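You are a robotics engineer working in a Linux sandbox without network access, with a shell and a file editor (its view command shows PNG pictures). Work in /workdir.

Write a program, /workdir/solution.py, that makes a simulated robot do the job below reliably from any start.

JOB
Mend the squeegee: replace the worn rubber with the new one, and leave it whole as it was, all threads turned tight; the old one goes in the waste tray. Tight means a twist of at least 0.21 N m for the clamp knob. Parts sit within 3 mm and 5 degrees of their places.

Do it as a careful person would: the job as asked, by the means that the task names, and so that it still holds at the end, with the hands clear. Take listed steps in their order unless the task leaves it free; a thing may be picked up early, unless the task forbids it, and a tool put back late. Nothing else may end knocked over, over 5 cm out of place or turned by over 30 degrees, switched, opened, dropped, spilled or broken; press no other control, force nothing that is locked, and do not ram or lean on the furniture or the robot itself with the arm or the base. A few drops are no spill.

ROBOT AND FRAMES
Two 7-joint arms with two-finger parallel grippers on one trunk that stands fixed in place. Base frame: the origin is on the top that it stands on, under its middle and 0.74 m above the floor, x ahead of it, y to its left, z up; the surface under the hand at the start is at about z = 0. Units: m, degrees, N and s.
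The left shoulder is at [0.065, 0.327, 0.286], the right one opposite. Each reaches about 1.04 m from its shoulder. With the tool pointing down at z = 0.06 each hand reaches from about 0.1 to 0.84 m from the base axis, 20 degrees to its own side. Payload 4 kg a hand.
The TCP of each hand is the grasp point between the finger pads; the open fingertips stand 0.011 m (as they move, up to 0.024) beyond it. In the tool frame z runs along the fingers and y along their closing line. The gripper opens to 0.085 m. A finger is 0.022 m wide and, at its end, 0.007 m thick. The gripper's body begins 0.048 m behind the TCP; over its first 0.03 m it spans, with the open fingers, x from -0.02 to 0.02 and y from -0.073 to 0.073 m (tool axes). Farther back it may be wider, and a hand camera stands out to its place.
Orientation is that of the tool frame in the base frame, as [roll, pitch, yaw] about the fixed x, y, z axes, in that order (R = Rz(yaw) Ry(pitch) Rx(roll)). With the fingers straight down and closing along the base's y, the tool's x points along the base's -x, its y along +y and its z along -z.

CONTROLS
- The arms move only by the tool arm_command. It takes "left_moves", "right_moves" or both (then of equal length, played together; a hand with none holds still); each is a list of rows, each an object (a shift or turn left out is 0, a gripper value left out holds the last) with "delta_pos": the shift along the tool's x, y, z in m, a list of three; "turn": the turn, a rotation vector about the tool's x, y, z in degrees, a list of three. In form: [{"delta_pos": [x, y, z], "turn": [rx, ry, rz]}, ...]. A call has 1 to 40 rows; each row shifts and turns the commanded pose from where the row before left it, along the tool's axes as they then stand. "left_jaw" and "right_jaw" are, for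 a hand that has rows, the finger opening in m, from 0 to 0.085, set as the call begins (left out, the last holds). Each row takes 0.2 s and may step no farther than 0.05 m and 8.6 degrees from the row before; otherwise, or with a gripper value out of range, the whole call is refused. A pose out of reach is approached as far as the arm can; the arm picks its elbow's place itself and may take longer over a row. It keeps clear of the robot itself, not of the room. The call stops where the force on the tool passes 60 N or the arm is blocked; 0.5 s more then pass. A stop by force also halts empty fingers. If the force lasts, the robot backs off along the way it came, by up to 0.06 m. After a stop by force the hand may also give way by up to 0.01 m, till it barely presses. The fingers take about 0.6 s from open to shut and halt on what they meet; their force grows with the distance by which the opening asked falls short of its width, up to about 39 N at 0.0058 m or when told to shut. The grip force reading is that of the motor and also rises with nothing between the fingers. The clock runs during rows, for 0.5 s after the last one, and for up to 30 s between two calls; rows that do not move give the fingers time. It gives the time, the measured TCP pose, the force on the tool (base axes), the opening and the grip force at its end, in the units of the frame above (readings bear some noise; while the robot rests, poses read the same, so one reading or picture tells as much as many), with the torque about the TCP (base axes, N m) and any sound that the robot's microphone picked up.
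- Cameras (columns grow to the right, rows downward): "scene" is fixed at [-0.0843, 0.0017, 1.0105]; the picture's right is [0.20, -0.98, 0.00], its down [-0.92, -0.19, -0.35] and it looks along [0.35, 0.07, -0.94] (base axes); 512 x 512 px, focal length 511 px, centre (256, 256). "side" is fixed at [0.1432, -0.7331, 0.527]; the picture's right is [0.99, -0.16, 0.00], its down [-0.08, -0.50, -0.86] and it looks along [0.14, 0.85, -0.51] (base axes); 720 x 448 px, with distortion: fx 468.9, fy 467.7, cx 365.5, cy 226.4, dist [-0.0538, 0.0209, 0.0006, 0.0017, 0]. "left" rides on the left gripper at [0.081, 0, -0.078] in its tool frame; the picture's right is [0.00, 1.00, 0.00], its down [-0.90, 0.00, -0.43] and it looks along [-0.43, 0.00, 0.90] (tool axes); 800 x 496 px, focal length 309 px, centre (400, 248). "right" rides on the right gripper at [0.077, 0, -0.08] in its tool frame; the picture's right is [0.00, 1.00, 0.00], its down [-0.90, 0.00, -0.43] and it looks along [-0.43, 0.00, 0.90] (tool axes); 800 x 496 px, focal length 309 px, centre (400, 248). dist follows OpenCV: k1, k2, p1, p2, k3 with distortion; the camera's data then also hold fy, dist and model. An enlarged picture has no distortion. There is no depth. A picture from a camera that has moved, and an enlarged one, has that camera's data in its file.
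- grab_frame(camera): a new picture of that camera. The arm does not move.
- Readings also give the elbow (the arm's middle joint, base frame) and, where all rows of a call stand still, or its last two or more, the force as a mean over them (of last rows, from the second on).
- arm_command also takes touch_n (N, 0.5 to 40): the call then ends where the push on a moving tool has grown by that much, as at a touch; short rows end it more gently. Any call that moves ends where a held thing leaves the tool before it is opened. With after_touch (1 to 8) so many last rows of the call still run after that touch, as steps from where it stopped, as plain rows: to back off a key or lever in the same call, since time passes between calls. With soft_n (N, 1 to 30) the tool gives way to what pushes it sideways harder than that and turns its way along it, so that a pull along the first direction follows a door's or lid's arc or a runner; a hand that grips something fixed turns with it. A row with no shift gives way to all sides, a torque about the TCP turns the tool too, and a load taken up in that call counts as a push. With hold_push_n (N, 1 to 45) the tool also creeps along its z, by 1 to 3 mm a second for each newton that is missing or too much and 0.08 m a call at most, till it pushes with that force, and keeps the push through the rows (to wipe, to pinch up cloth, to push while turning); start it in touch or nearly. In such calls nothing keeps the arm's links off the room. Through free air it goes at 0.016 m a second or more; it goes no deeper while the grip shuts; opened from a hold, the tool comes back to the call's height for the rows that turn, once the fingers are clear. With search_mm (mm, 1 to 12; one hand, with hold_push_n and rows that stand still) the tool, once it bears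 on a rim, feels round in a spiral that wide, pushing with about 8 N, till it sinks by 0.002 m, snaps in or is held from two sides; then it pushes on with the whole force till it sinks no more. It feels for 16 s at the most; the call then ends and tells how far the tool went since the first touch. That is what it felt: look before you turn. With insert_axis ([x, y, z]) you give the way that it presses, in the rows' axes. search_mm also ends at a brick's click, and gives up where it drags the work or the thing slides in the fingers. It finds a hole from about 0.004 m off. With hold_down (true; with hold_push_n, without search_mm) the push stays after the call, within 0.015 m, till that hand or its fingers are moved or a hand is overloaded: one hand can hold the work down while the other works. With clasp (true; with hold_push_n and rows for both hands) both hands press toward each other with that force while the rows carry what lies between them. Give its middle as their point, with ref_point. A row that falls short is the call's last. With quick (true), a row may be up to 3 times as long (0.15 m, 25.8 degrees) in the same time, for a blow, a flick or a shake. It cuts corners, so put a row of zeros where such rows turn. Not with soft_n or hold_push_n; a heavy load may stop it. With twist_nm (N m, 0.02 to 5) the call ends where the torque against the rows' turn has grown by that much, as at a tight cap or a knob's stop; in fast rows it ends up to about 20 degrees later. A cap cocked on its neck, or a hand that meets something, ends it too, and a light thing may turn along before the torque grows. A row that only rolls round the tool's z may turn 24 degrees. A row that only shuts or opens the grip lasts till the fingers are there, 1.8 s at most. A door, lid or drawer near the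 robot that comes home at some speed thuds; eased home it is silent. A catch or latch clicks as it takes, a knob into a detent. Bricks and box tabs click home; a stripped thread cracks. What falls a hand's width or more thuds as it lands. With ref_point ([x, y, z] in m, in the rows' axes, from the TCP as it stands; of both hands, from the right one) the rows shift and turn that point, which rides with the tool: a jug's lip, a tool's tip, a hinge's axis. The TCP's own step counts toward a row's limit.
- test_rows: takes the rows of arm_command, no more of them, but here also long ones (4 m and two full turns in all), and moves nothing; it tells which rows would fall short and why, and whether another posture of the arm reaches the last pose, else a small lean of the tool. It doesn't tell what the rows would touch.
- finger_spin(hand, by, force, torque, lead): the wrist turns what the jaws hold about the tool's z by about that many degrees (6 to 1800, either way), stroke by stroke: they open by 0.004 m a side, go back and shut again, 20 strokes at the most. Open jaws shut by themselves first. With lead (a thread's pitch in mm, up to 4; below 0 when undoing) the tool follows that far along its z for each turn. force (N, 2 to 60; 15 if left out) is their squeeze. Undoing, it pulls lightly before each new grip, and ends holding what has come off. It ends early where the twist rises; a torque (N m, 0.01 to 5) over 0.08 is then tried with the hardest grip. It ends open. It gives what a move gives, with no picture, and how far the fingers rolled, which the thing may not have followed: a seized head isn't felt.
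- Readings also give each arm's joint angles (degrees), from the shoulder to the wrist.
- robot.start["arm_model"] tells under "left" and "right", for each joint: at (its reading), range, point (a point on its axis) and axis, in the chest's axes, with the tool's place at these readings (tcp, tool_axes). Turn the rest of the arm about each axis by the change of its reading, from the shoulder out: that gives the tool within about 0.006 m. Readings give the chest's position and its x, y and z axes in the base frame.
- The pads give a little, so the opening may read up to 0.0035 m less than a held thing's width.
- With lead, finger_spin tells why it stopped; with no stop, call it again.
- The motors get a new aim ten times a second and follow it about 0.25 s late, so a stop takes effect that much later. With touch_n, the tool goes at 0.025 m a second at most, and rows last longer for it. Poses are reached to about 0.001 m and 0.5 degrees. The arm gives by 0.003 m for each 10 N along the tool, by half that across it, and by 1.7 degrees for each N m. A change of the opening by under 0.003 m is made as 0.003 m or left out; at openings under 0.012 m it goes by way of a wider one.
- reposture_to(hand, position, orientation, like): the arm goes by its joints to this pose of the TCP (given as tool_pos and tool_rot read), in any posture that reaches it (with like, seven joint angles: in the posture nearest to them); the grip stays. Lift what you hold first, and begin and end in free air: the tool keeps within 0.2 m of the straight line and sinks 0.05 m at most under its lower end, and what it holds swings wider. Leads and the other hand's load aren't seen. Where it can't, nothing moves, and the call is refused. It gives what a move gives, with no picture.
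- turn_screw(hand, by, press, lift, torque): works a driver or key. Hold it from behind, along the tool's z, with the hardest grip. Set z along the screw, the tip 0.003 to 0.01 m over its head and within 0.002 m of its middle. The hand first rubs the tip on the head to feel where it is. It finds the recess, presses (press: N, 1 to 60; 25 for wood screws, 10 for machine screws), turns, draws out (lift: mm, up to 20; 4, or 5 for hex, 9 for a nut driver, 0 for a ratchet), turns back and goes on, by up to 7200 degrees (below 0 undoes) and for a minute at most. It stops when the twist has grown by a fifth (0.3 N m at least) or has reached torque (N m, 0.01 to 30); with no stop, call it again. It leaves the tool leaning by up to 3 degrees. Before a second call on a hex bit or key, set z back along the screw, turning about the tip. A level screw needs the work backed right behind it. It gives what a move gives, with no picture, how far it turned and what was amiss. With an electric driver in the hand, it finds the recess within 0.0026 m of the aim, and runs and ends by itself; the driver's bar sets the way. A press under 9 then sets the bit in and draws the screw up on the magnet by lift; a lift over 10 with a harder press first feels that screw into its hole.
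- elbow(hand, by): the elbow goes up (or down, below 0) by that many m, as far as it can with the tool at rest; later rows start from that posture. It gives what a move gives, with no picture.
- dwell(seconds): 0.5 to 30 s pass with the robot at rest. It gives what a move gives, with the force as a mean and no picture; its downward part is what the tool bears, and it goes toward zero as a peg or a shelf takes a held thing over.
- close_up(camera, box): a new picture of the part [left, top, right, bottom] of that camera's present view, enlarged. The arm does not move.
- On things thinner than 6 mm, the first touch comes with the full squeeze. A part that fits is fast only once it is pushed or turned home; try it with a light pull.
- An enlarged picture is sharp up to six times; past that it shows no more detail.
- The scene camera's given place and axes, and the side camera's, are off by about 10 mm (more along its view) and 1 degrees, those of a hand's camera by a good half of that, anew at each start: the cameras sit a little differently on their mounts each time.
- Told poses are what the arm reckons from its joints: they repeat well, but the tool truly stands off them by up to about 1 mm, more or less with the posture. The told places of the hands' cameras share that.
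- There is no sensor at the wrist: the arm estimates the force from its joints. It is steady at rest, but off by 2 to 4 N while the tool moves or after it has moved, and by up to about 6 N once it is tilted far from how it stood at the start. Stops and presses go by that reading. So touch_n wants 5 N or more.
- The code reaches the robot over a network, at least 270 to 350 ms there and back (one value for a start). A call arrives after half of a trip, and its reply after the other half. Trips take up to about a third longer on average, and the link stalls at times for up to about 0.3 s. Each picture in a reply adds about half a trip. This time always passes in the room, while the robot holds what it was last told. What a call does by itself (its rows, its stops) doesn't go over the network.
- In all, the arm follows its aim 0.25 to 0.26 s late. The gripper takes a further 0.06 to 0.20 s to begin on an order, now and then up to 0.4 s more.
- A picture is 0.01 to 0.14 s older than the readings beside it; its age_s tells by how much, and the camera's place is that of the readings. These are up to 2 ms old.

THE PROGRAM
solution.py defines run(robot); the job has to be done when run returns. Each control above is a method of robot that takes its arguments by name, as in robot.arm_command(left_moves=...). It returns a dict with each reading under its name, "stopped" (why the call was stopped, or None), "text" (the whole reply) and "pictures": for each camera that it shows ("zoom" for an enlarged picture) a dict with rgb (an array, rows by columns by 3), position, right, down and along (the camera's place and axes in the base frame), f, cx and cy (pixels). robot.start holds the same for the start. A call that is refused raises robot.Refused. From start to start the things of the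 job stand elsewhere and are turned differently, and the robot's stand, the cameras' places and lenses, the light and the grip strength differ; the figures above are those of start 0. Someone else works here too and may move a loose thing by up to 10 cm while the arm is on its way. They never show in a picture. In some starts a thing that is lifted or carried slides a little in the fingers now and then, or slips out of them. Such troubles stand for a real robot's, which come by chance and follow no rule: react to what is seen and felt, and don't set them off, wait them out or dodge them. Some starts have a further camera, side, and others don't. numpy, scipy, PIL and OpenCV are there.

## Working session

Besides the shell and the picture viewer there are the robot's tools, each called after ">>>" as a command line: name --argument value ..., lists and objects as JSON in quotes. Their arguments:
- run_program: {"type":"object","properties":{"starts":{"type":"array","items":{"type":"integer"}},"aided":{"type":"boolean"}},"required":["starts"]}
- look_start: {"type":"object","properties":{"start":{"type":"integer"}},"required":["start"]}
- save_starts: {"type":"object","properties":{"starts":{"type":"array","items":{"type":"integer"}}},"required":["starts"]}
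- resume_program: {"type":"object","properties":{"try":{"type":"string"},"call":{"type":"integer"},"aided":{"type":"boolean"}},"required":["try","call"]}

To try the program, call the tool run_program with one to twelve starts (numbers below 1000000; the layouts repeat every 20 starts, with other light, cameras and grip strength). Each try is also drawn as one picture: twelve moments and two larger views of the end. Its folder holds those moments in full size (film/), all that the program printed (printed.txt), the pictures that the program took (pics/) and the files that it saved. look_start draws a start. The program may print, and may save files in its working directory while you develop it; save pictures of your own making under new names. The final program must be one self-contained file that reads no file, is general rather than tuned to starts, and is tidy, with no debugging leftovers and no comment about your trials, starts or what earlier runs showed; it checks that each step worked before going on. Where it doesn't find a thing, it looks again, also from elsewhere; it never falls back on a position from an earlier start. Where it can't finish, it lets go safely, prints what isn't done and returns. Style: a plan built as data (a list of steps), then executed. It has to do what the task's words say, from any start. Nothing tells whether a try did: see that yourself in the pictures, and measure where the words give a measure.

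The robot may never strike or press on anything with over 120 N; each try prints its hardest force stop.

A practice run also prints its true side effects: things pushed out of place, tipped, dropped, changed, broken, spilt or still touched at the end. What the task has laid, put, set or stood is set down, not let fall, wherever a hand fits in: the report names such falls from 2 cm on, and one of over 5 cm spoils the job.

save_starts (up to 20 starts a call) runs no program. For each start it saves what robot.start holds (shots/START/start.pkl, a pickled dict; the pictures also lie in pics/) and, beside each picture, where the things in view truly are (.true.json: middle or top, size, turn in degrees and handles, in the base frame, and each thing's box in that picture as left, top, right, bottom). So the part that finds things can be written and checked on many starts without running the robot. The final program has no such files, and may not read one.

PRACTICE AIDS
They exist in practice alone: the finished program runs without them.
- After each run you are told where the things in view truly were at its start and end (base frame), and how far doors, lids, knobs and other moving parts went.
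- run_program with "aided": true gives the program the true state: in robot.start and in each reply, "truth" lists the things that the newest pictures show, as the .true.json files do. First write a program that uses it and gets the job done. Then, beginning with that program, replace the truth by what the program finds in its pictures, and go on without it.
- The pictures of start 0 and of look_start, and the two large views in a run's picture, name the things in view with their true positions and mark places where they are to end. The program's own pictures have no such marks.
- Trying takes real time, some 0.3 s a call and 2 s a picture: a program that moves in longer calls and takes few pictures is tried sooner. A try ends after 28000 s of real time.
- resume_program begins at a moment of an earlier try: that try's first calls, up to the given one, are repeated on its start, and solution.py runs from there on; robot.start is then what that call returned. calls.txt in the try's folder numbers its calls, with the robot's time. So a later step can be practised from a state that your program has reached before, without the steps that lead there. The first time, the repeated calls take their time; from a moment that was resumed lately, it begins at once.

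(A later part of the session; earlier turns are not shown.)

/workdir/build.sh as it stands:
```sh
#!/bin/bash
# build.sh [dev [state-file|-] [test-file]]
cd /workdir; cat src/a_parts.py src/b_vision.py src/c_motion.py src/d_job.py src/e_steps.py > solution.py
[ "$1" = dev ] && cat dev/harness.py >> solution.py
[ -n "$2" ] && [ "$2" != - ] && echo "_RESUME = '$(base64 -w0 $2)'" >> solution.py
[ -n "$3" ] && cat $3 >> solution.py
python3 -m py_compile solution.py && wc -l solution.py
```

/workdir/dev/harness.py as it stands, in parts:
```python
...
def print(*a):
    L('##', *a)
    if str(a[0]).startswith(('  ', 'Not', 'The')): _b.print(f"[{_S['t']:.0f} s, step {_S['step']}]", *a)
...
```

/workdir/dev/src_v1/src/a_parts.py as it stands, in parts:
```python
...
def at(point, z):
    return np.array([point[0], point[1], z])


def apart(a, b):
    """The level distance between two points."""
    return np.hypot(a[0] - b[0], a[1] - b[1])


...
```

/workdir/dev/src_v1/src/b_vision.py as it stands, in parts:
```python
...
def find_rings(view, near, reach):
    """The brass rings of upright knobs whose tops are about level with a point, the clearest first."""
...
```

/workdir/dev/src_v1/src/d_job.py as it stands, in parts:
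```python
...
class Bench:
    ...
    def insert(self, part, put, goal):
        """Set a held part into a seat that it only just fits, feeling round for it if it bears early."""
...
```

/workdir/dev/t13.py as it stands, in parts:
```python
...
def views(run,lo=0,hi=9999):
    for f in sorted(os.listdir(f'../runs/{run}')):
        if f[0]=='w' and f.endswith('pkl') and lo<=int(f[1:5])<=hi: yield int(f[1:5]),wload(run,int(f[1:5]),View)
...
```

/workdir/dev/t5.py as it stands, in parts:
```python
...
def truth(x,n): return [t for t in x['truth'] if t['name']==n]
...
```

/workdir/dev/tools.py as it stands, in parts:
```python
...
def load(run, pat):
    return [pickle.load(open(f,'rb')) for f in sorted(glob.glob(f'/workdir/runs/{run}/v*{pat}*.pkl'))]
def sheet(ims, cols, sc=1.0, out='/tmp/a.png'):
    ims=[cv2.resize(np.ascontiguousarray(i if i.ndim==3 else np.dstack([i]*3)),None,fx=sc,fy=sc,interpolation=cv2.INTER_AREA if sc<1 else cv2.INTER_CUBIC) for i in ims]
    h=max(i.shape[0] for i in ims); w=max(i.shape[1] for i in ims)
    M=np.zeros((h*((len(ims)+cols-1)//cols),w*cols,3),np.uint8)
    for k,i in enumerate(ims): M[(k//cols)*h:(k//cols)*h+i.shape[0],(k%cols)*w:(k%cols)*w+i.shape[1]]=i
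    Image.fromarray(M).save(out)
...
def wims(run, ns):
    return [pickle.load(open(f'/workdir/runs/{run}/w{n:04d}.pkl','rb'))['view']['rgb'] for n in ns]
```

View /workdir/runs/022_start216/film.png

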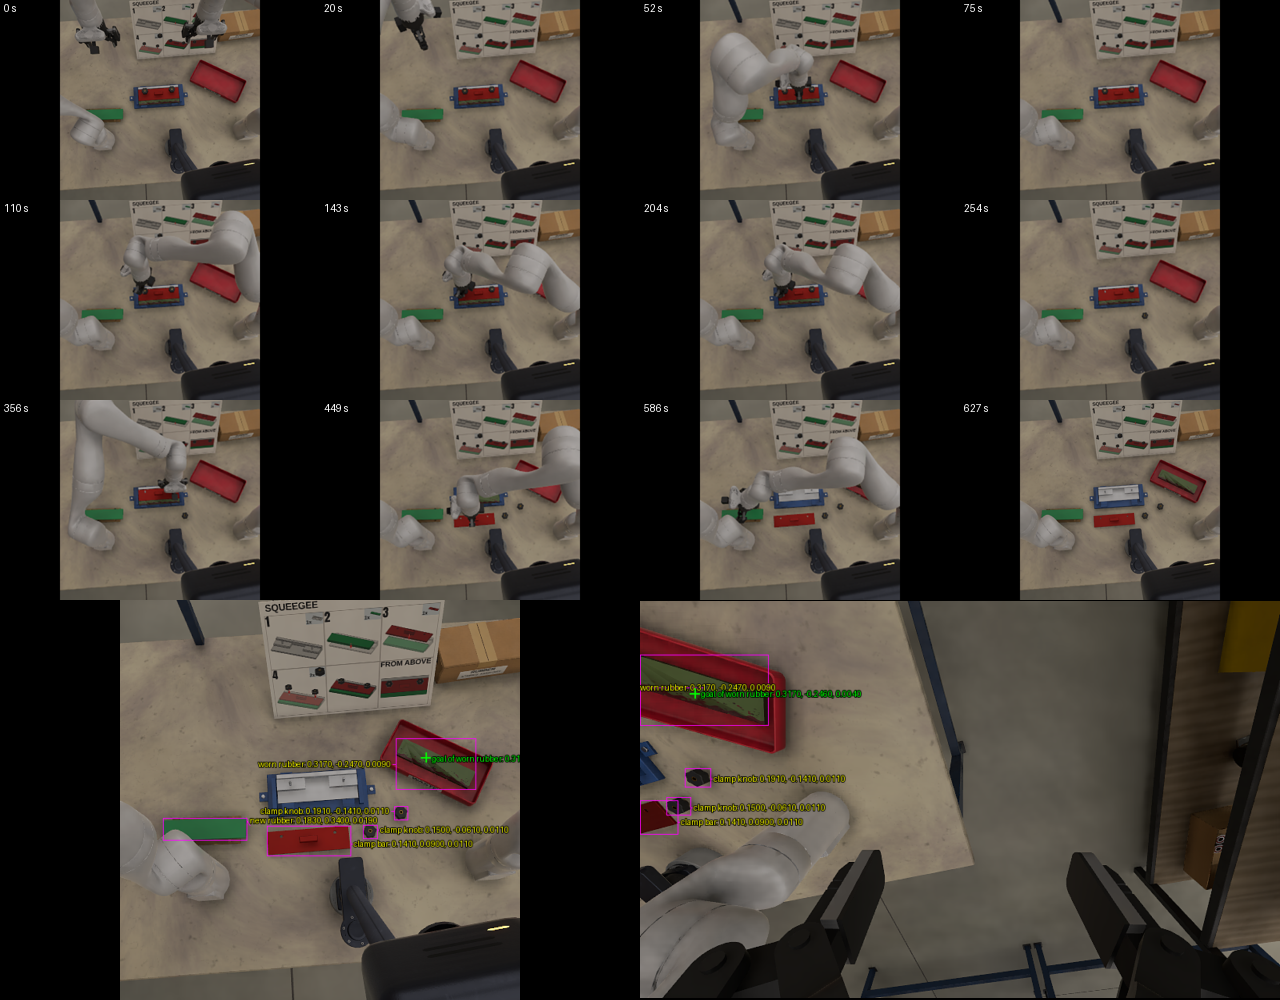

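```bash
cd /workdir && ls runs/022_start216 && sed -n 225,300p runs/022_start216/calls.txt | cut -c1-250
```

```text
calls.txt
film
film.png
pics
printed.txt
solution.py
225 462.5 s test_rows
226 465.4 s arm_command
227 467.6 s arm_command
228 469.9 s arm_command
229 472.1 s arm_command
230 474.9 s arm_command
231 476.2 s dwell
232 476.6 s grab_frame
233 479.4 s arm_command
234 480.6 s arm_command
235 481.9 s dwell
236 482.2 s grab_frame
237 483.8 s arm_command
238 485.4 s arm_command
239 487.3 s arm_command
240 488.6 s dwell
241 488.9 s grab_frame
242 490.9 s arm_command
243 496.1 s arm_command
244 497.5 s dwell
245 497.8 s grab_frame
246 499.6 s arm_command
247 501.2 s arm_command
248 506.3 s arm_command
249 507.7 s arm_command
250 509.4 s arm_command
251 510.7 s dwell
252 511.0 s grab_frame
253 512.8 s arm_command
254 514.1 s dwell
255 514.4 s grab_frame
256 518.0 s arm_command
257 520.1 s arm_command
258 522.2 s arm_command
259 524.2 s arm_command
260 526.2 s arm_command
261 526.5 s test_rows
262 526.8 s test_rows
263 527.2 s test_rows
264 527.5 s test_rows
265 527.9 s test_rows
266 528.2 s test_rows
267 528.5 s test_rows
268 528.8 s test_rows
269 529.1 s test_rows
270 531.4 s arm_command
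271 533.8 s arm_command
272 536.1 s arm_command
273 538.3 s arm_command
274 541.7 s arm_command
275 542.9 s arm_command
276 544.2 s dwell
277 544.5 s grab_frame
278 545.9 s arm_command
279 547.1 s arm_command
280 548.1 s arm_command
281 549.4 s arm_command
282 551.0 s arm_command
283 551.3 s test_rows
284 552.6 s arm_command
285 553.9 s arm_command
286 555.1 s arm_command
287 555.4 s test_rows
288 556.4 s arm_command
289 557.6 s arm_command
290 558.8 s arm_command
291 559.1 s test_rows
292 559.5 s test_rows
293 559.8 s test_rows
294 560.1 s test_rows
295 560.4 s test_rows
296 560.7 s test_rows
297 561.1 s test_rows
298 561.5 s test_rows
299 561.8 s test_rows
300 562.0 s test_rows
```

```bash
cd /workdir && ls runs | tr '\n' ' '; echo; cat dev/t6.py; ./build.sh dev
```

```text
002_start1 003_start1 004_start1 005_start1 006_start1 007_start1 008_start1 009_start0 009_start7 010_start0 010_start7 011_start0 011_start7 012_start0 012_start7 013_start14 013_start18 013_start3 013_start7 014_start11 014_start12 014_start14 014_start3 015_start14 015_start3 016_start14 017_start14 018_start14 019_start14 019_start3 019_start5 019_start9 020_start1 020_start2 020_start4 020_start6 021_start100 021_start101 021_start102 021_start104 021_start106 021_start107 021_start108 021_start110 021_start111 021_start112 021_start113 021_start115 022_start216 022_start217 022_start218 022_start219 022_start223 022_start225 022_start227 022_start229 022_start233 022_start234 
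from tools import *
import json, time
exec(src())
np.set_printoptions(precision=2,suppress=True,linewidth=170)
class Mock:
    Refused=KeyError
    def __init__(s,d): s.start=d
    def grab_frame(s,camera): return s.start
Hand.can_reach=lambda s,p:True
Bench.retire=lambda s:None
paths=[]
def move(h,*poses,**k): h.pose=poses[-1]; paths.append(poses)
Hand.move=move
ims=[]
for s in range(20):
    d=pickle.load(open(f'../shots/{s}/start.pkl','rb')); T={t['name']:t for f in glob.glob(f'../shots/{s}/pics/*.true.json') for t in json.load(open(f))['things']}
    j=Mending(Mock(d)); h=T['squeegee holder']; j.holder=Place(at(h['centre'],0),h['yaw']); j.look_at_scene(); j.scene_error=find_fixture(j.scene).p-j.holder.p
    j.hands=[hand for hand in j.both if j.holder.local(hand.shoulder)[1]<0.1]
    for hand in j.both: hand.pose=hand.perch(hand.side*75)
    for k in j.knobs: k.place=j.on_stud(k)
    j.bar.place=j.on_holder(0,BAR_Y,BAR_TOP); j.worn.place=j.on_holder(0,SLOT_Y,SLOT_TOP)
    j.new.place=Place(at(T['new rubber']['centre'],.024),T['new rubber']['yaw']); j.rest=Box(j.new.place.backed(-.01),.17,.07); j.tray.place=Place(at(T['waste']['top'],.03),T['waste']['yaw'])
    im=d['pictures']['scene']['rgb'].copy(); out=[]; t0=time.time()
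    def note(t,part):
        out.append(f"{t.hand.name[0]}{t.cost:.1f}({t.take.yaw:.0f}>{t.put.yaw:.0f}/{t.take.pitch:.0f})"); t.hand.pose=t.take
        part.in_tool=t.take.inverse().carrying(part.place); j.carry(part,part.aim(t.put,t.goal))
        if s in (0,18): print('   ',part.name,[round(1e3*(p.carrying(part.in_tool).p[2]-part.shape.thickness)) for p in paths[-2]+paths[-1]])
        part.place=t.goal
    try:
        for part,sw in ((j.knobs[0],(120,0)),(j.knobs[1],(120,0)),(j.bar,(0,0))):
            t=j.plan_transfer(part,j.free_spots(part),sw); note(t,part); part.wound=0
            c=j.scene.pixel(part.boxes()[0].corners[[0,1,3,2]]+j.scene_error); cv2.polylines(im,[c.astype(np.int32)],True,(255,255,0),1)
        note(j.plan_transfer(j.worn,[(0,j.tray.place.backed(-.016))]),j.worn)
        note(j.plan_transfer(j.new,[(0,j.on_holder(0,SLOT_Y,SLOT_TOP))]),j.new)
        note(j.plan_transfer(j.bar,[(0,j.on_holder(0,BAR_Y,BAR_TOP))]),j.bar)
        for k in j.knobs:
            keep=k.place; rs=[]
            for yaw in range(0,360,45):
                k.place=Place(at(keep.p,.015),yaw,90)
                try: t=j.plan_transfer(k,j.free_spots(k)); rs.append(f'{t.cost:.0f}/{t.tilt}')
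                except Trouble: rs.append('X')
            if k is j.knobs[0]: out.append('T['+' '.join(rs)+']')
            k.place=keep
            note(j.plan_transfer(k,[(0,j.on_stud(k))],(0,-120)),k)
    except Trouble as e: out.append(str(e))
    print(s,*out,round(time.time()-t0,1)); ims.append(im[100:])
sheet(ims,5,0.75)
1546 solution.py
```

>>> run_program --starts '[216,16]' --aided true

```text
start 216: the program ran to its end; ended at 864 s after 540 calls; force stops 0; side effects: none; picture: runs/023_start216/film.png
truly, at the start (base frame, m): new rubber middle [0.183, 0.34, 0.019], turned -92.0 degrees; clamp bar middle [0.264, 0.06, 0.04], turned -90.0 degrees; clamp knob middle [0.278, 0.126, 0.045], turned -90.0 degrees; clamp knob middle [0.278, -0.006, 0.045], turned -90.0 degrees; worn rubber middle [0.24, 0.06, 0.025], turned -90.0 degrees; waste top [0.317, -0.245, 0.004], turned -122.0 degrees; squeegee leaflet middle [0.576, -0.048, 0.133], turned -89.0 degrees; waste tray middle [0.317, -0.245, 0.015], turned -122.0 degrees; squeegee holder middle [0.27, 0.06, 0.032], turned -90.0 degrees; ribbed rest middle [0.183, 0.34, 0.007], turned -92.0 degrees
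truly, at the end (base frame, m): new rubber middle [0.241, 0.061, 0.025], turned -90.0 degrees; clamp bar middle [0.265, 0.06, 0.04], turned -90.0 degrees; clamp knob middle [0.117, 0.012, 0.011], turned 34.0 degrees; clamp knob middle [0.191, -0.142, 0.011], turned 36.0 degrees; worn rubber middle [0.317, -0.247, 0.009], turned -122.0 degrees; waste top [0.317, -0.246, 0.004], turned -122.0 degrees
[556 s, step 8]    the right hand fell short of its goal
[558 s, step 8]    no hand reaches there
[566 s, step 8]    stopped in row 2 (right hand): the arm was blocked (arm near the robot's body); the commanded pose is now the measured one
[570 s, step 8]    stopped in row 2 (right hand): the arm was blocked (arm near the robot's body); the commanded pose is now the measured one
[575 s, step 8]    stopped in row 3 (left hand): the arm was blocked (arm near the other arm); the commanded pose is now the measured one
[664 s, step 10]    the first knob does not lie as expected
[690 s, step 10]    the first knob does not lie as expected
[706 s, step 10]    the first knob does not lie as expected
[721 s, step 10]    the first knob does not lie as expected
[737 s, step 10]    the first knob does not lie as expected
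[753 s, step 10]    the first knob does not lie as expected
[769 s, step 10]    the first knob does not lie as expected
[784 s, step 10]    the first knob does not lie as expected
[800 s, step 10]    the first knob does not lie as expected
[816 s, step 10]    the first knob does not lie as expected
[832 s, step 10]    the first knob does not lie as expected
[848 s, step 10]    the first knob does not lie as expected
[863 s, step 10] Not done: put the first knob on; turn the first knob tight; put the second knob on; turn the second knob tight; take the hands clear
real 689 robot 863.4

start 16: the program ran to its end; ended at 598 s after 423 calls; force stops 0; side effects: none; picture: runs/023_start16/film.png
truly, at the start (base frame, m): new rubber middle [0.183, 0.34, 0.019], turned -92.0 degrees; clamp bar middle [0.264, 0.06, 0.04], turned -90.0 degrees; clamp knob middle [0.278, 0.126, 0.045], turned -90.0 degrees; clamp knob middle [0.278, -0.006, 0.045], turned -90.0 degrees; worn rubber middle [0.24, 0.06, 0.025], turned -90.0 degrees; waste top [0.317, -0.245, 0.004], turned -122.0 degrees; squeegee leaflet middle [0.576, -0.048, 0.133], turned -89.0 degrees; waste tray middle [0.317, -0.245, 0.015], turned -122.0 degrees; squeegee holder middle [0.27, 0.06, 0.032], turned -90.0 degrees; ribbed rest middle [0.183, 0.34, 0.007], turned -92.0 degrees; carton middle [0.62, -0.4, 0.04], turned -85.0 degrees
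truly, at the end (base frame, m): new rubber middle [0.183, 0.34, 0.019], turned -92.0 degrees; clamp bar middle [0.14, 0.091, 0.011], turned -91.0 degrees; clamp knob middle [0.15, -0.06, 0.011], turned 37.0 degrees; clamp knob middle [0.19, -0.14, 0.011], turned 34.0 degrees; worn rubber middle [0.318, -0.247, 0.009], turned -122.0 degrees; waste top [0.317, -0.245, 0.004], turned -122.0 degrees
[510 s, step 8]    no hand reaches there
[517 s, step 8]    no hand reaches there
[524 s, step 8]    no hand reaches there
[530 s, step 8]    no hand reaches there
[536 s, step 8]    no hand reaches there
[543 s, step 8]    no hand reaches there
[550 s, step 8]    no hand reaches there
[556 s, step 8]    no hand reaches there
[563 s, step 8]    no hand reaches there
[569 s, step 8]    no hand reaches there
[576 s, step 8]    no hand reaches there
[582 s, step 8]    no hand reaches there
[598 s, step 8] Not done: lay the new rubber in the holder; put the clamp bar back; put the first knob on; turn the first knob tight; put the second knob on; turn the second knob tight; take the hands clear
real 515 robot 597.5
```

```bash
cd /workdir && awk '/## 8\./{p=1} p' runs/023_start216/log.txt | cut -c1-330 | awk '{k=$0; sub(/^\[[^]]*\]/,"",k); if(k!=last) print; last=k}' | head -120
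```

```text
[522 #257] ## 8. lay the new rubber in the holder
[522 #257]   state 8 seat
[536 #262]   retired left [-31, 2, 44, 95, -1, 83, 61]
[536 #263]   > test_rows right hand would fall short: row 5, 6, 7 (row 5: the arm would meet the robot's body; short by 0.039 m and 5.0 degrees; another posture of the arm reaches the last pose)
[536 #264]   > test_rows right hand would fall short: row 5, 6 (row 5: the arm would meet the robot's body; short by 0.039 m and 5.0 degrees; another posture of the arm reaches the last pose)
[536 #265]   > test_rows right hand would fall short: row 5, 6, 7, 8 (row 5: the arm would meet the other arm; short by 0.124 m and 15.0 degrees; another posture of the arm reaches the last pose)
[536 #266]   > test_rows right hand would fall short: row 5, 6 (row 5: the arm would meet the other arm; short by 0.124 m and 15.0 degrees; another posture of the arm reaches the last pose)
[536 #267]   > test_rows right hand would fall short: row 5, 6, 7 (row 5: the arm would meet the robot's body; short by 0.023 m and 3.0 degrees; another posture of the arm reaches the last pose)
[536 #268]   > test_rows right hand would fall short: row 5, 6 (row 5: the arm would meet the robot's body; short by 0.023 m and 3.0 degrees; another posture of the arm reaches the last pose)
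[536 #269]   choose right cost 9.3 ([187.0, 348.0, 39.0], -93, 28, 0) ([239.0, 68.0, 45.0], -90, 28, 0)
[554 #277]   sight new rubber at [181.8 340.3  24. ] ypr -92.4 0.0 0.0 ERR [-1.2  0.3 -0. ] -0.4 tilt 0
[556 #278]   > arm_command right hand out of reach, approached as far as the arm can: row 1 (row 1: the arm would meet the robot's body; short by 0.016 m and 0.0 degrees)
[556 #278] ##    the right hand fell short of its goal
[558 #280]   state 8 seat
[558 #281]   > test_rows right hand would fall short: row 1, 2, 3 (row 1: the arm would meet the robot's body; short by 0.017 m and 17.0 degrees; another posture of the arm reaches the last pose)
[558 #282]   > test_rows right hand would fall short: row 1, 2 (row 1: the arm would meet the robot's body; short by 0.017 m and 17.0 degrees; no clear posture reaches the last pose from here; it does with the tool turned by [1.0, 15.0, 3.0] degrees about the base axes)
[558 #283]   > test_rows right hand would fall short: row 1, 2, 3 (row 1: the arm would meet the robot's body; short by 0.017 m and 26.0 degrees; another posture of the arm reaches the last pose)
[558 #284]   > test_rows right hand would fall short: row 1, 2 (row 1: the arm would meet the robot's body; short by 0.017 m and 26.0 degrees; no clear posture reaches the last pose from here; it does with the tool turned by [11.0, 10.0, 0.0] degrees about the base axes)
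[558 #285]   > test_rows right hand would fall short: row 1, 2, 3 (row 1: the arm would meet the robot's body; short by 0.017 m and 7.0 degrees; another posture of the arm reaches the last pose)
[558 #286]   > test_rows right hand would fall short: row 1, 2 (row 1: the arm would meet the robot's body; short by 0.017 m and 7.0 degrees; no clear posture reaches the last pose from here; it does with the tool turned by [1.0, 14.0, 5.0] degrees about the base axes)
[558 #287]   > test_rows right hand would fall short: row 1, 2, 3 (row 1: the arm would meet the robot's body; short by 0.017 m and 0.0 degrees; another posture of the arm reaches the last pose)
[558 #288]   > test_rows right hand would fall short: row 1, 2 (row 1: the arm would meet the robot's body; short by 0.017 m and 0.0 degrees; no clear posture reaches the last pose from here; it does with the tool turned by [1.0, 13.0, 7.0] degrees about the base axes)
[558 #289]   > test_rows right hand would fall short: row 1, 2, 3 (row 1: the arm would meet the robot's body; short by 0.017 m and 7.0 degrees; another posture of the arm reaches the last pose)
[558 #290]   > test_rows right hand would fall short: row 1, 2 (row 1: the arm would meet the robot's body; short by 0.017 m and 7.0 degrees; no clear posture reaches the last pose from here; it does with the tool turned by [0.0, 12.0, 9.0] degrees about the base axes)
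[558 #291]   > test_rows right hand would fall short: row 2, 3, 4, 5, 6, 7 (row 2: the arm would meet the other arm; short by 0.001 m and 41.0 degrees; another posture of the arm reaches the last pose)
[558 #292]   > test_rows right hand would fall short: row 2, 3, 4 (row 2: the arm would meet the other arm; short by 0.001 m and 41.0 degrees; no clear posture reaches the last pose from here; it does with the tool turned by [11.0, 10.0, 0.0] degrees about the base axes)
[558 #292] ##    no hand reaches there
[565 #294]   state 8 seat
[565 #295]   choose right cost 7.0 ([182.0, 348.0, 38.0], -92, 10, 0) ([239.0, 68.0, 44.0], -90, 10, 0)
[566 #296]   > arm_command stops so far: 1 | stopped in row 2 (right hand): the arm was blocked (arm near the robot's body); the commanded pose is now the measured one
[566 #296] ##    stopped in row 2 (right hand): the arm was blocked (arm near the robot's body); the commanded pose is now the measured one
[568 #297]   > arm_command stops so far: 1
[569 #298]   state 8 seat
[569 #299]   choose right cost 7.0 ([182.0, 348.0, 38.0], -92, 10, 0) ([239.0, 68.0, 44.0], -90, 10, 0)
[570 #300]   > arm_command stops so far: 2 | stopped in row 2 (right hand): the arm was blocked (arm near the robot's body); the commanded pose is now the measured one
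[570 #300] ##    stopped in row 2 (right hand): the arm was blocked (arm near the robot's body); the commanded pose is now the measured one
[572 #301]   > arm_command stops so far: 2
[573 #302]   state 8 seat
[573 #303]   choose right cost 7.0 ([182.0, 348.0, 38.0], -92, 10, 0) ([239.0, 68.0, 44.0], -90, 10, 0)
[575 #304]   > arm_command stops so far: 3 | stopped in row 3 (left hand): the arm was blocked (arm near the other arm); the commanded pose is now the measured one
[575 #304] ##    stopped in row 3 (left hand): the arm was blocked (arm near the other arm); the commanded pose is now the measured one
[576 #305]   > arm_command stops so far: 3
[577 #306]   state 8 seat
[577 #307]   choose right cost 7.0 ([182.0, 348.0, 38.0], -92, 10, 0) ([239.0, 68.0, 44.0], -90, 10, 0)
[579 #308]   > arm_command stops so far: 3
[580 #309]   > dwell stops so far: 3
[580 #310]   sight new rubber at [181.7 340.3  24. ] ypr -92.4 0.0 0.0 ERR [-1.3  0.3 -0. ] -0.4 tilt 0
[582 #311]   > arm_command stops so far: 3
[584 #312]   lower [0.6 0.4 2.5] [ 0.1 -0.1 -0.1] [77, 60, -5, 60, 4, 51, 7]
[586 #313]   > arm_command stops so far: 3
[587 #314]   > dwell stops so far: 3
[587 #315]   in hand w=0.048 [ 11.2  -0.2 -13.6] [-0.  -9.8  0. ] new rubber at [181.4 340.3  24.9] ypr -92.6 0.2 0.2 ERR [-1.5  0.3  0.9] -0.6 tilt 0
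[589 #316]   > arm_command stops so far: 3
[595 #318]   > dwell stops so far: 3
[595 #319]   in hand w=0.048 [ 11.2  -0.4 -13.8] [-0.1 -9.8  0. ] new rubber at [236.4  62.1  53. ] ypr -89.6 0.3 0.5 ERR [-0.5  0.1  1. ] -0.6 tilt 0
[597 #320]   > arm_command stops so far: 3
[599 #321]   settle [ 0.  -0.3 -0.3] [ 0.3 -0.2 -0.1]
[602 #322]   > arm_command stops so far: 3 | stopped in row 14 (right hand): touch
[602 #322]   lower [0.2 0.2 4.4] [-0.2  0.2  0.1] [54, 36, -11, 117, 7, 19, 21]
[604 #323]   > arm_command stops so far: 3
[606 #325]   > dwell stops so far: 3
[606 #326]   sight new rubber at [240.  61.  30.] ypr -90.1 0.0 0.0 ERR [-0.  0. -0.] -0.1 tilt 0
[606 #326] ## 9. put the clamp bar back
[606 #326]   state 9 seat
[606 #327]   choose right cost 0.0 ([140.0, 99.0, 31.0], -90, 0, 0) ([264.0, 68.0, 60.0], -90, 0, 0)
[609 #329]   > arm_command stops so far: 3
[612 #331]   > dwell stops so far: 3
[612 #332]   stud [278.1 126.   49. ] [ 0.6 -0.3  0. ]
[614 #334]   > dwell stops so far: 3
[614 #335]   stud [277.8  -6.1  49. ] [ 0.  -0.5  0. ]
[614 #335]   holder [270.  60.   0.] -90.14 [([0.27, 0.059, 0.032], -90.0)]
[616 #336]   > arm_command stops so far: 3
[619 #338]   > dwell stops so far: 3
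[619 #339]   sight clamp bar at [139.7  90.9   5. ] ypr -90.1 0.0 0.0 ERR [-0.3 -0.1 -0.5] -0.1 tilt 0
[621 #340]   > arm_command stops so far: 3
[623 #341]   lower [-0.2 -0.  -0.7] [ 0.   0.3 -0.3] [72, 41, -11, 108, 13, 32, -1]
[624 #342]   > arm_command stops so far: 3
[625 #343]   > dwell stops so far: 3
[625 #344]   in hand w=0.014 [  7.9  -0.5 -25.3] [-0.1 -0.1  0. ] clamp bar at [138.9  91.1   5.3] ypr -90.2 0.3 -0.3 ERR [-1.1  0.1 -0.2] -0.2 tilt 0
[628 #345]   > arm_command stops so far: 3
[632 #347]   > dwell stops so far: 3
[632 #348]   in hand w=0.014 [  7.8  -0.4 -25.4] [-0.1 -0.2  0.1] clamp bar at [264.2  59.9  64.5] ypr -90.2 -0.4 0.2 ERR [-0.8 -0.   0. ] -0.2 tilt 1
[634 #349]   > arm_command stops so far: 3
[635 #350]   settle [-0.2  0.   0.4] [-0.1  0.2 -0.2]
[640 #351]   > arm_command stops so far: 3 | stopped in row 18 (right hand): touch
[640 #351]   lower [0.4 0.  4.6] [-0.1 -0.2 -0.2] [54, 38, -13, 105, 12, 38, 16]
[641 #352]   > arm_command stops so far: 3
[644 #354]   > dwell stops so far: 3
[644 #355]   sight clamp bar at [264.2  60.3  34.5] ypr -90.2 0.0 0.0 ERR [-0.8  0.3  0. ] -0.2 tilt 0
[644 #355] ## 10. put the first knob on
[644 #355]   state 10 put_on
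[644 #356]   choose right cost 0.8 ([149.0, -60.0, 32.0], 0, 0, 0) ([278.0, 126.0, 72.0], 0, 0, 0)
[649 #357]   > arm_command stops so far: 3
[650 #358]   > dwell stops so far: 3
[650 #359]   stud [278.3 125.9  48. ] [0.2 0.  0. ]
[653 #360]   > arm_command stops so far: 3
[655 #362]   > dwell stops so far: 3
[657 #364]   > arm_command stops so far: 3
[659 #365]   > dwell stops so far: 3
[661 #367]   > arm_command stops so far: 3
[661 #367]   sight first knob NONE
[663 #369]   > arm_command stops so far: 3
[664 #370]   > dwell stops so far: 3
[664 #371]   spot first knob at [112.8   4.   50. ] ypr 0.0 0.0 0.0 ASKEW ERR [-4.2 -8.  28.5] -34.0 tilt 0
[664 #371] ##    the first knob does not lie as expected
[666 #372]   > arm_command stops so far: 3
[668 #373]   state 10 put_on
[668 #374]   choose right cost 1.9 ([113.0, 4.0, 61.0], 0, 0, 0) ([150.0, -50.0, 32.0], 0, 0, 0)
[670 #375]   > arm_command stops so far: 3
[671 #376]   > dwell stops so far: 3
[674 #378]   > arm_command stops so far: 3
[675 #379]   > dwell stops so far: 3
[677 #381]   > arm_command stops so far: 3
[677 #381]   sight first knob at [117.   12.3  21. ] ypr 0.0 0.0 0.0 ERR [ 0.   0.3 -0.5] -34.0 tilt 0
[678 #382]   > arm_command stops so far: 3
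[681 #384]   > dwell stops so far: 3
[683 #386]   > arm_command stops so far: 3
[684 #387]   > dwell stops so far: 3
[686 #389]   > arm_command stops so far: 3
[686 #389]   sight first knob NONE
```

```bash
cd /workdir && awk '/## 8\./{p=1} p' runs/023_start16/log.txt | cut -c1-330 | head -36
```

```text
[510 #251] ## 8. lay the new rubber in the holder
[510 #251]   state 8 seat
[510 #252]   > test_rows right hand would fall short: row 1, 2, 3 (row 1: the arm would meet the robot's body; short by 0.046 m and 2.0 degrees; another posture of the arm reaches the last pose)
[510 #253]   > test_rows right hand would fall short: row 1, 2 (row 1: the arm would meet the robot's body; short by 0.046 m and 2.0 degrees; no clear posture reaches the last pose from here; it does with the tool turned by [22.0, 20.0, 4.0] degrees about the base axes)
[510 #254]   > test_rows right hand would fall short: row 1, 2, 3, 4 (row 1: the arm would meet the robot's body; short by 0.047 m and 2.0 degrees; another posture of the arm reaches the last pose)
[510 #255]   > test_rows right hand would fall short: row 1, 2 (row 1: the arm would meet the robot's body; short by 0.047 m and 2.0 degrees; no clear posture reaches the last pose from here; it does with the tool turned by [22.0, 20.0, 0.0] degrees about the base axes)
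[510 #256]   > test_rows right hand would fall short: row 1, 2, 3 (row 1: the arm would meet the robot's body; short by 0.043 m and 2.0 degrees; another posture of the arm reaches the last pose)
[510 #257]   > test_rows right hand would fall short: row 1, 2 (row 1: the arm would meet the robot's body; short by 0.043 m and 2.0 degrees; no clear posture reaches the last pose from here; it does with the tool turned by [1.0, 28.0, 10.0] degrees about the base axes)
[510 #258]   > test_rows right hand would fall short: row 1, 2, 3 (row 1: the arm would meet the robot's body; short by 0.04 m and 3.0 degrees; another posture of the arm reaches the last pose)
[510 #259]   > test_rows right hand would fall short: row 1, 2 (row 1: the arm would meet the robot's body; short by 0.04 m and 3.0 degrees; no clear posture reaches the last pose from here; it does with the tool turned by [1.0, 26.0, 14.0] degrees about the base axes)
[510 #260]   > test_rows right hand would fall short: row 1, 2, 3 (row 1: the arm would meet the robot's body; short by 0.037 m and 3.0 degrees; another posture of the arm reaches the last pose)
[510 #261]   > test_rows right hand would fall short: row 1, 2 (row 1: the arm would meet the robot's body; short by 0.037 m and 3.0 degrees; no clear posture reaches the last pose from here; it does with the tool turned by [1.0, 25.0, 17.0] degrees about the base axes)
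[510 #262]   > test_rows right hand would fall short: row 3, 4, 5, 6 (row 3: the arm would meet the robot's body; short by 0.039 m and 14.0 degrees; another posture of the arm reaches the last pose)
[510 #263]   > test_rows right hand would fall short: row 3, 4 (row 3: the arm would meet the robot's body; short by 0.039 m and 14.0 degrees; no clear posture reaches the last pose from here; it does with the tool turned by [22.0, 20.0, 0.0] degrees about the base axes)
[510 #263] ##    no hand reaches there
[517 #265]   state 8 seat
[517 #266]   > test_rows right hand would fall short: row 1, 2, 3 (row 1: the arm would meet the robot's body; short by 0.046 m and 2.0 degrees; another posture of the arm reaches the last pose)
[517 #267]   > test_rows right hand would fall short: row 1, 2 (row 1: the arm would meet the robot's body; short by 0.046 m and 2.0 degrees; no clear posture reaches the last pose from here; it does with the tool turned by [22.0, 20.0, 4.0] degrees about the base axes)
[517 #268]   > test_rows right hand would fall short: row 1, 2, 3, 4 (row 1: the arm would meet the robot's body; short by 0.047 m and 2.0 degrees; another posture of the arm reaches the last pose)
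[517 #269]   > test_rows right hand would fall short: row 1, 2 (row 1: the arm would meet the robot's body; short by 0.047 m and 2.0 degrees; no clear posture reaches the last pose from here; it does with the tool turned by [22.0, 20.0, 0.0] degrees about the base axes)
[517 #270]   > test_rows right hand would fall short: row 1, 2, 3 (row 1: the arm would meet the robot's body; short by 0.043 m and 2.0 degrees; another posture of the arm reaches the last pose)
[517 #271]   > test_rows right hand would fall short: row 1, 2 (row 1: the arm would meet the robot's body; short by 0.043 m and 2.0 degrees; no clear posture reaches the last pose from here; it does with the tool turned by [1.0, 28.0, 10.0] degrees about the base axes)
[517 #272]   > test_rows right hand would fall short: row 1, 2, 3 (row 1: the arm would meet the robot's body; short by 0.04 m and 3.0 degrees; another posture of the arm reaches the last pose)
[517 #273]   > test_rows right hand would fall short: row 1, 2 (row 1: the arm would meet the robot's body; short by 0.04 m and 3.0 degrees; no clear posture reaches the last pose from here; it does with the tool turned by [1.0, 26.0, 14.0] degrees about the base axes)
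[517 #274]   > test_rows right hand would fall short: row 1, 2, 3 (row 1: the arm would meet the robot's body; short by 0.037 m and 3.0 degrees; another posture of the arm reaches the last pose)
[517 #275]   > test_rows right hand would fall short: row 1, 2 (row 1: the arm would meet the robot's body; short by 0.037 m and 3.0 degrees; no clear posture reaches the last pose from here; it does with the tool turned by [1.0, 25.0, 17.0] degrees about the base axes)
[517 #276]   > test_rows right hand would fall short: row 3, 4, 5, 6 (row 3: the arm would meet the robot's body; short by 0.039 m and 14.0 degrees; another posture of the arm reaches the last pose)
[517 #277]   > test_rows right hand would fall short: row 3, 4 (row 3: the arm would meet the robot's body; short by 0.039 m and 14.0 degrees; no clear posture reaches the last pose from here; it does with the tool turned by [22.0, 20.0, 0.0] degrees about the base axes)
[517 #277] ##    no hand reaches there
[524 #279]   state 8 seat
[524 #280]   > test_rows right hand would fall short: row 1, 2, 3 (row 1: the arm would meet the robot's body; short by 0.046 m and 2.0 degrees; another posture of the arm reaches the last pose)
[524 #281]   > test_rows right hand would fall short: row 1, 2 (row 1: the arm would meet the robot's body; short by 0.046 m and 2.0 degrees; no clear posture reaches the last pose from here; it does with the tool turned by [22.0, 20.0, 4.0] degrees about the base axes)
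[524 #282]   > test_rows right hand would fall short: row 1, 2, 3, 4 (row 1: the arm would meet the robot's body; short by 0.047 m and 2.0 degrees; another posture of the arm reaches the last pose)
[524 #283]   > test_rows right hand would fall short: row 1, 2 (row 1: the arm would meet the robot's body; short by 0.047 m and 2.0 degrees; no clear posture reaches the last pose from here; it does with the tool turned by [22.0, 20.0, 0.0] degrees about the base axes)
[524 #284]   > test_rows right hand would fall short: row 1, 2, 3 (row 1: the arm would meet the robot's body; short by 0.043 m and 2.0 degrees; another posture of the arm reaches the last pose)
[524 #285]   > test_rows right hand would fall short: row 1, 2 (row 1: the arm would meet the robot's body; short by 0.043 m and 2.0 degrees; no clear posture reaches the last pose from here; it does with the tool turned by [1.0, 28.0, 10.0] degrees about the base axes)
```

```bash
cd /workdir/dev && ls ../runs/023_start216/w03[6-9]*.pkl ../runs/023_start216/w040*.pkl | xargs -n1 basename | tr '\n' ' ' && cat > /tmp/q.py <<'E'
import sys; sys.path.insert(0,'/workdir/dev')
from t13 import *
np.set_printoptions(precision=4,suppress=True)
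ims=[]
for n,v in views('023_start216',361,400):
    im=v.rgb.astype(np.uint8).copy(); cv2.putText(im,str(n),(5,30),0,1,(255,255,0),2); ims.append(im)
    t=min(v.truth['clamp knob'],key=lambda t:apart(t['centre'],[.117,.012]))
    print(n,v.around,im.shape,t['centre'],v.tool[0].p,find_rings(v,at(t['centre'],.021),.003))
sheet(ims,4,.45)
E
python3 /tmp/q.py
```

```text
w0363.pkl w0366.pkl w0371.pkl w0377.pkl w0380.pkl w0385.pkl w0388.pkl w0393.pkl w0399.pkl w0402.pkl w0407.pkl 363 (array([ 0.1485, -0.0601,  0.021 ]), 0.06) (496, 800, 3) [0.117, 0.012, 0.011] [ 0.1478 -0.0597  0.0873] [array([0.1175, 0.0126, 0.021 ])]
366 (array([ 0.1485, -0.0601,  0.021 ]), 0.06) (496, 800, 3) [0.117, 0.012, 0.011] [ 0.1484 -0.01    0.0971] [array([0.1173, 0.0127, 0.021 ])]
371 () (496, 800, 3) [0.117, 0.012, 0.011] [ 0.1483 -0.0601  0.2199] [array([0.1175, 0.0123, 0.021 ])]
377 (array([0.1128, 0.004 , 0.05  ]), 0.06) (496, 800, 3) [0.117, 0.012, 0.011] [0.1132 0.0038 0.1158] [array([0.117 , 0.0123, 0.021 ])]
380 (array([0.1128, 0.004 , 0.05  ]), 0.06) (496, 800, 3) [0.117, 0.012, 0.011] [0.1133 0.0544 0.1262] [array([0.1167, 0.0126, 0.021 ])]
385 (array([0.117 , 0.0123, 0.021 ]), 0.06) (496, 800, 3) [0.117, 0.012, 0.011] [0.1172 0.0124 0.0869] []
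388 (array([0.117 , 0.0123, 0.021 ]), 0.06) (496, 800, 3) [0.117, 0.012, 0.011] [0.1168 0.0627 0.0975] [array([0.1167, 0.0125, 0.021 ])]
393 () (496, 800, 3) [0.117, 0.012, 0.011] [0.1167 0.0127 0.2196] [array([0.1169, 0.0123, 0.021 ])]
399 (array([0.1169, 0.0123, 0.021 ]), 0.06) (496, 800, 3) [0.117, 0.012, 0.011] [0.1172 0.0127 0.087 ] []
```

View /tmp/a.png

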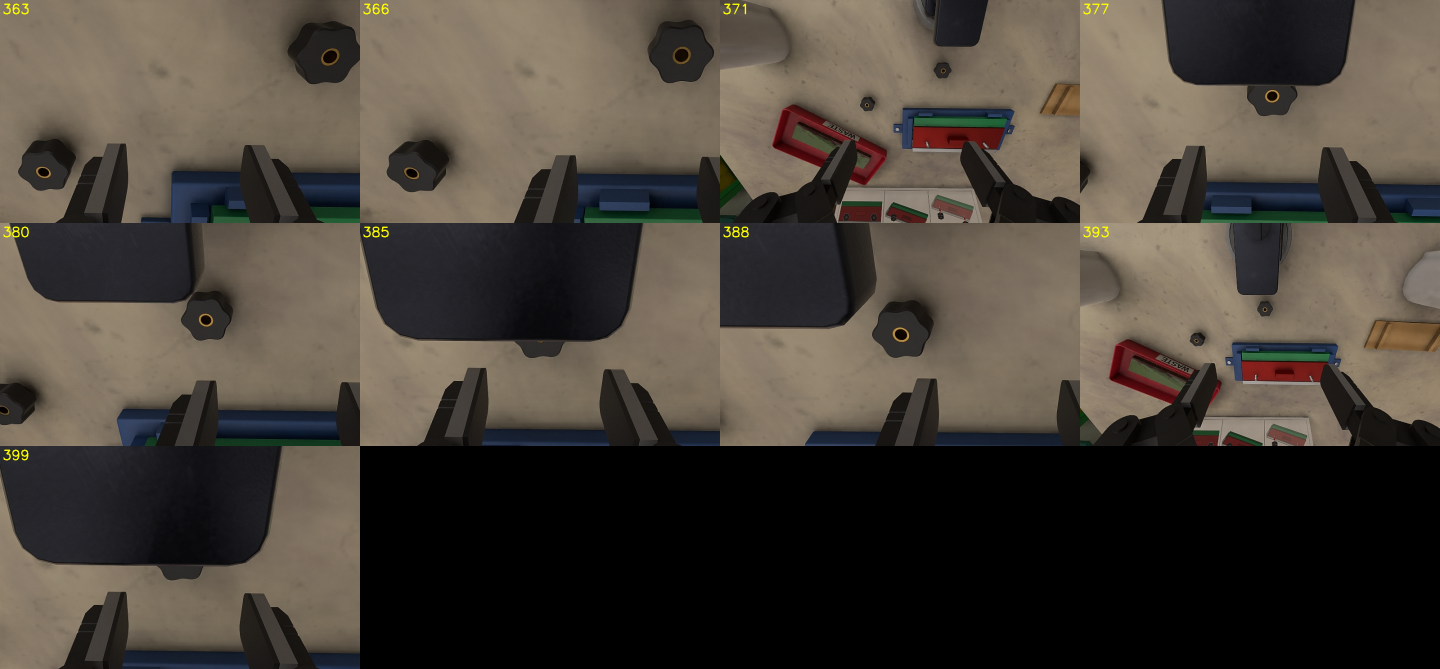

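```bash
cd /workdir/dev && cat > /tmp/q.py <<'E'
import sys; sys.path.insert(0,'/workdir/dev')
from t13 import *
ims=[]
for s in range(20):
    d=pickle.load(open(f'../shots/{s}/start.pkl','rb'))
    if 'side' in d['pictures']: ims.append((255*(d['pictures']['side']['rgb']/255)**.7).astype(np.uint8)); print(s,end=' ')
ims=ims[:4]+[ (255*(wims('023_start216',[n])[0]/255)**.6).astype(np.uint8) for n in (371,393)]
sheet(ims,2,1)
E
python3 /tmp/q.py
```

```text
0 1 2 3 4 5 6 7 8 9 10 11 12 13 14 15 16 17 18 19 
```

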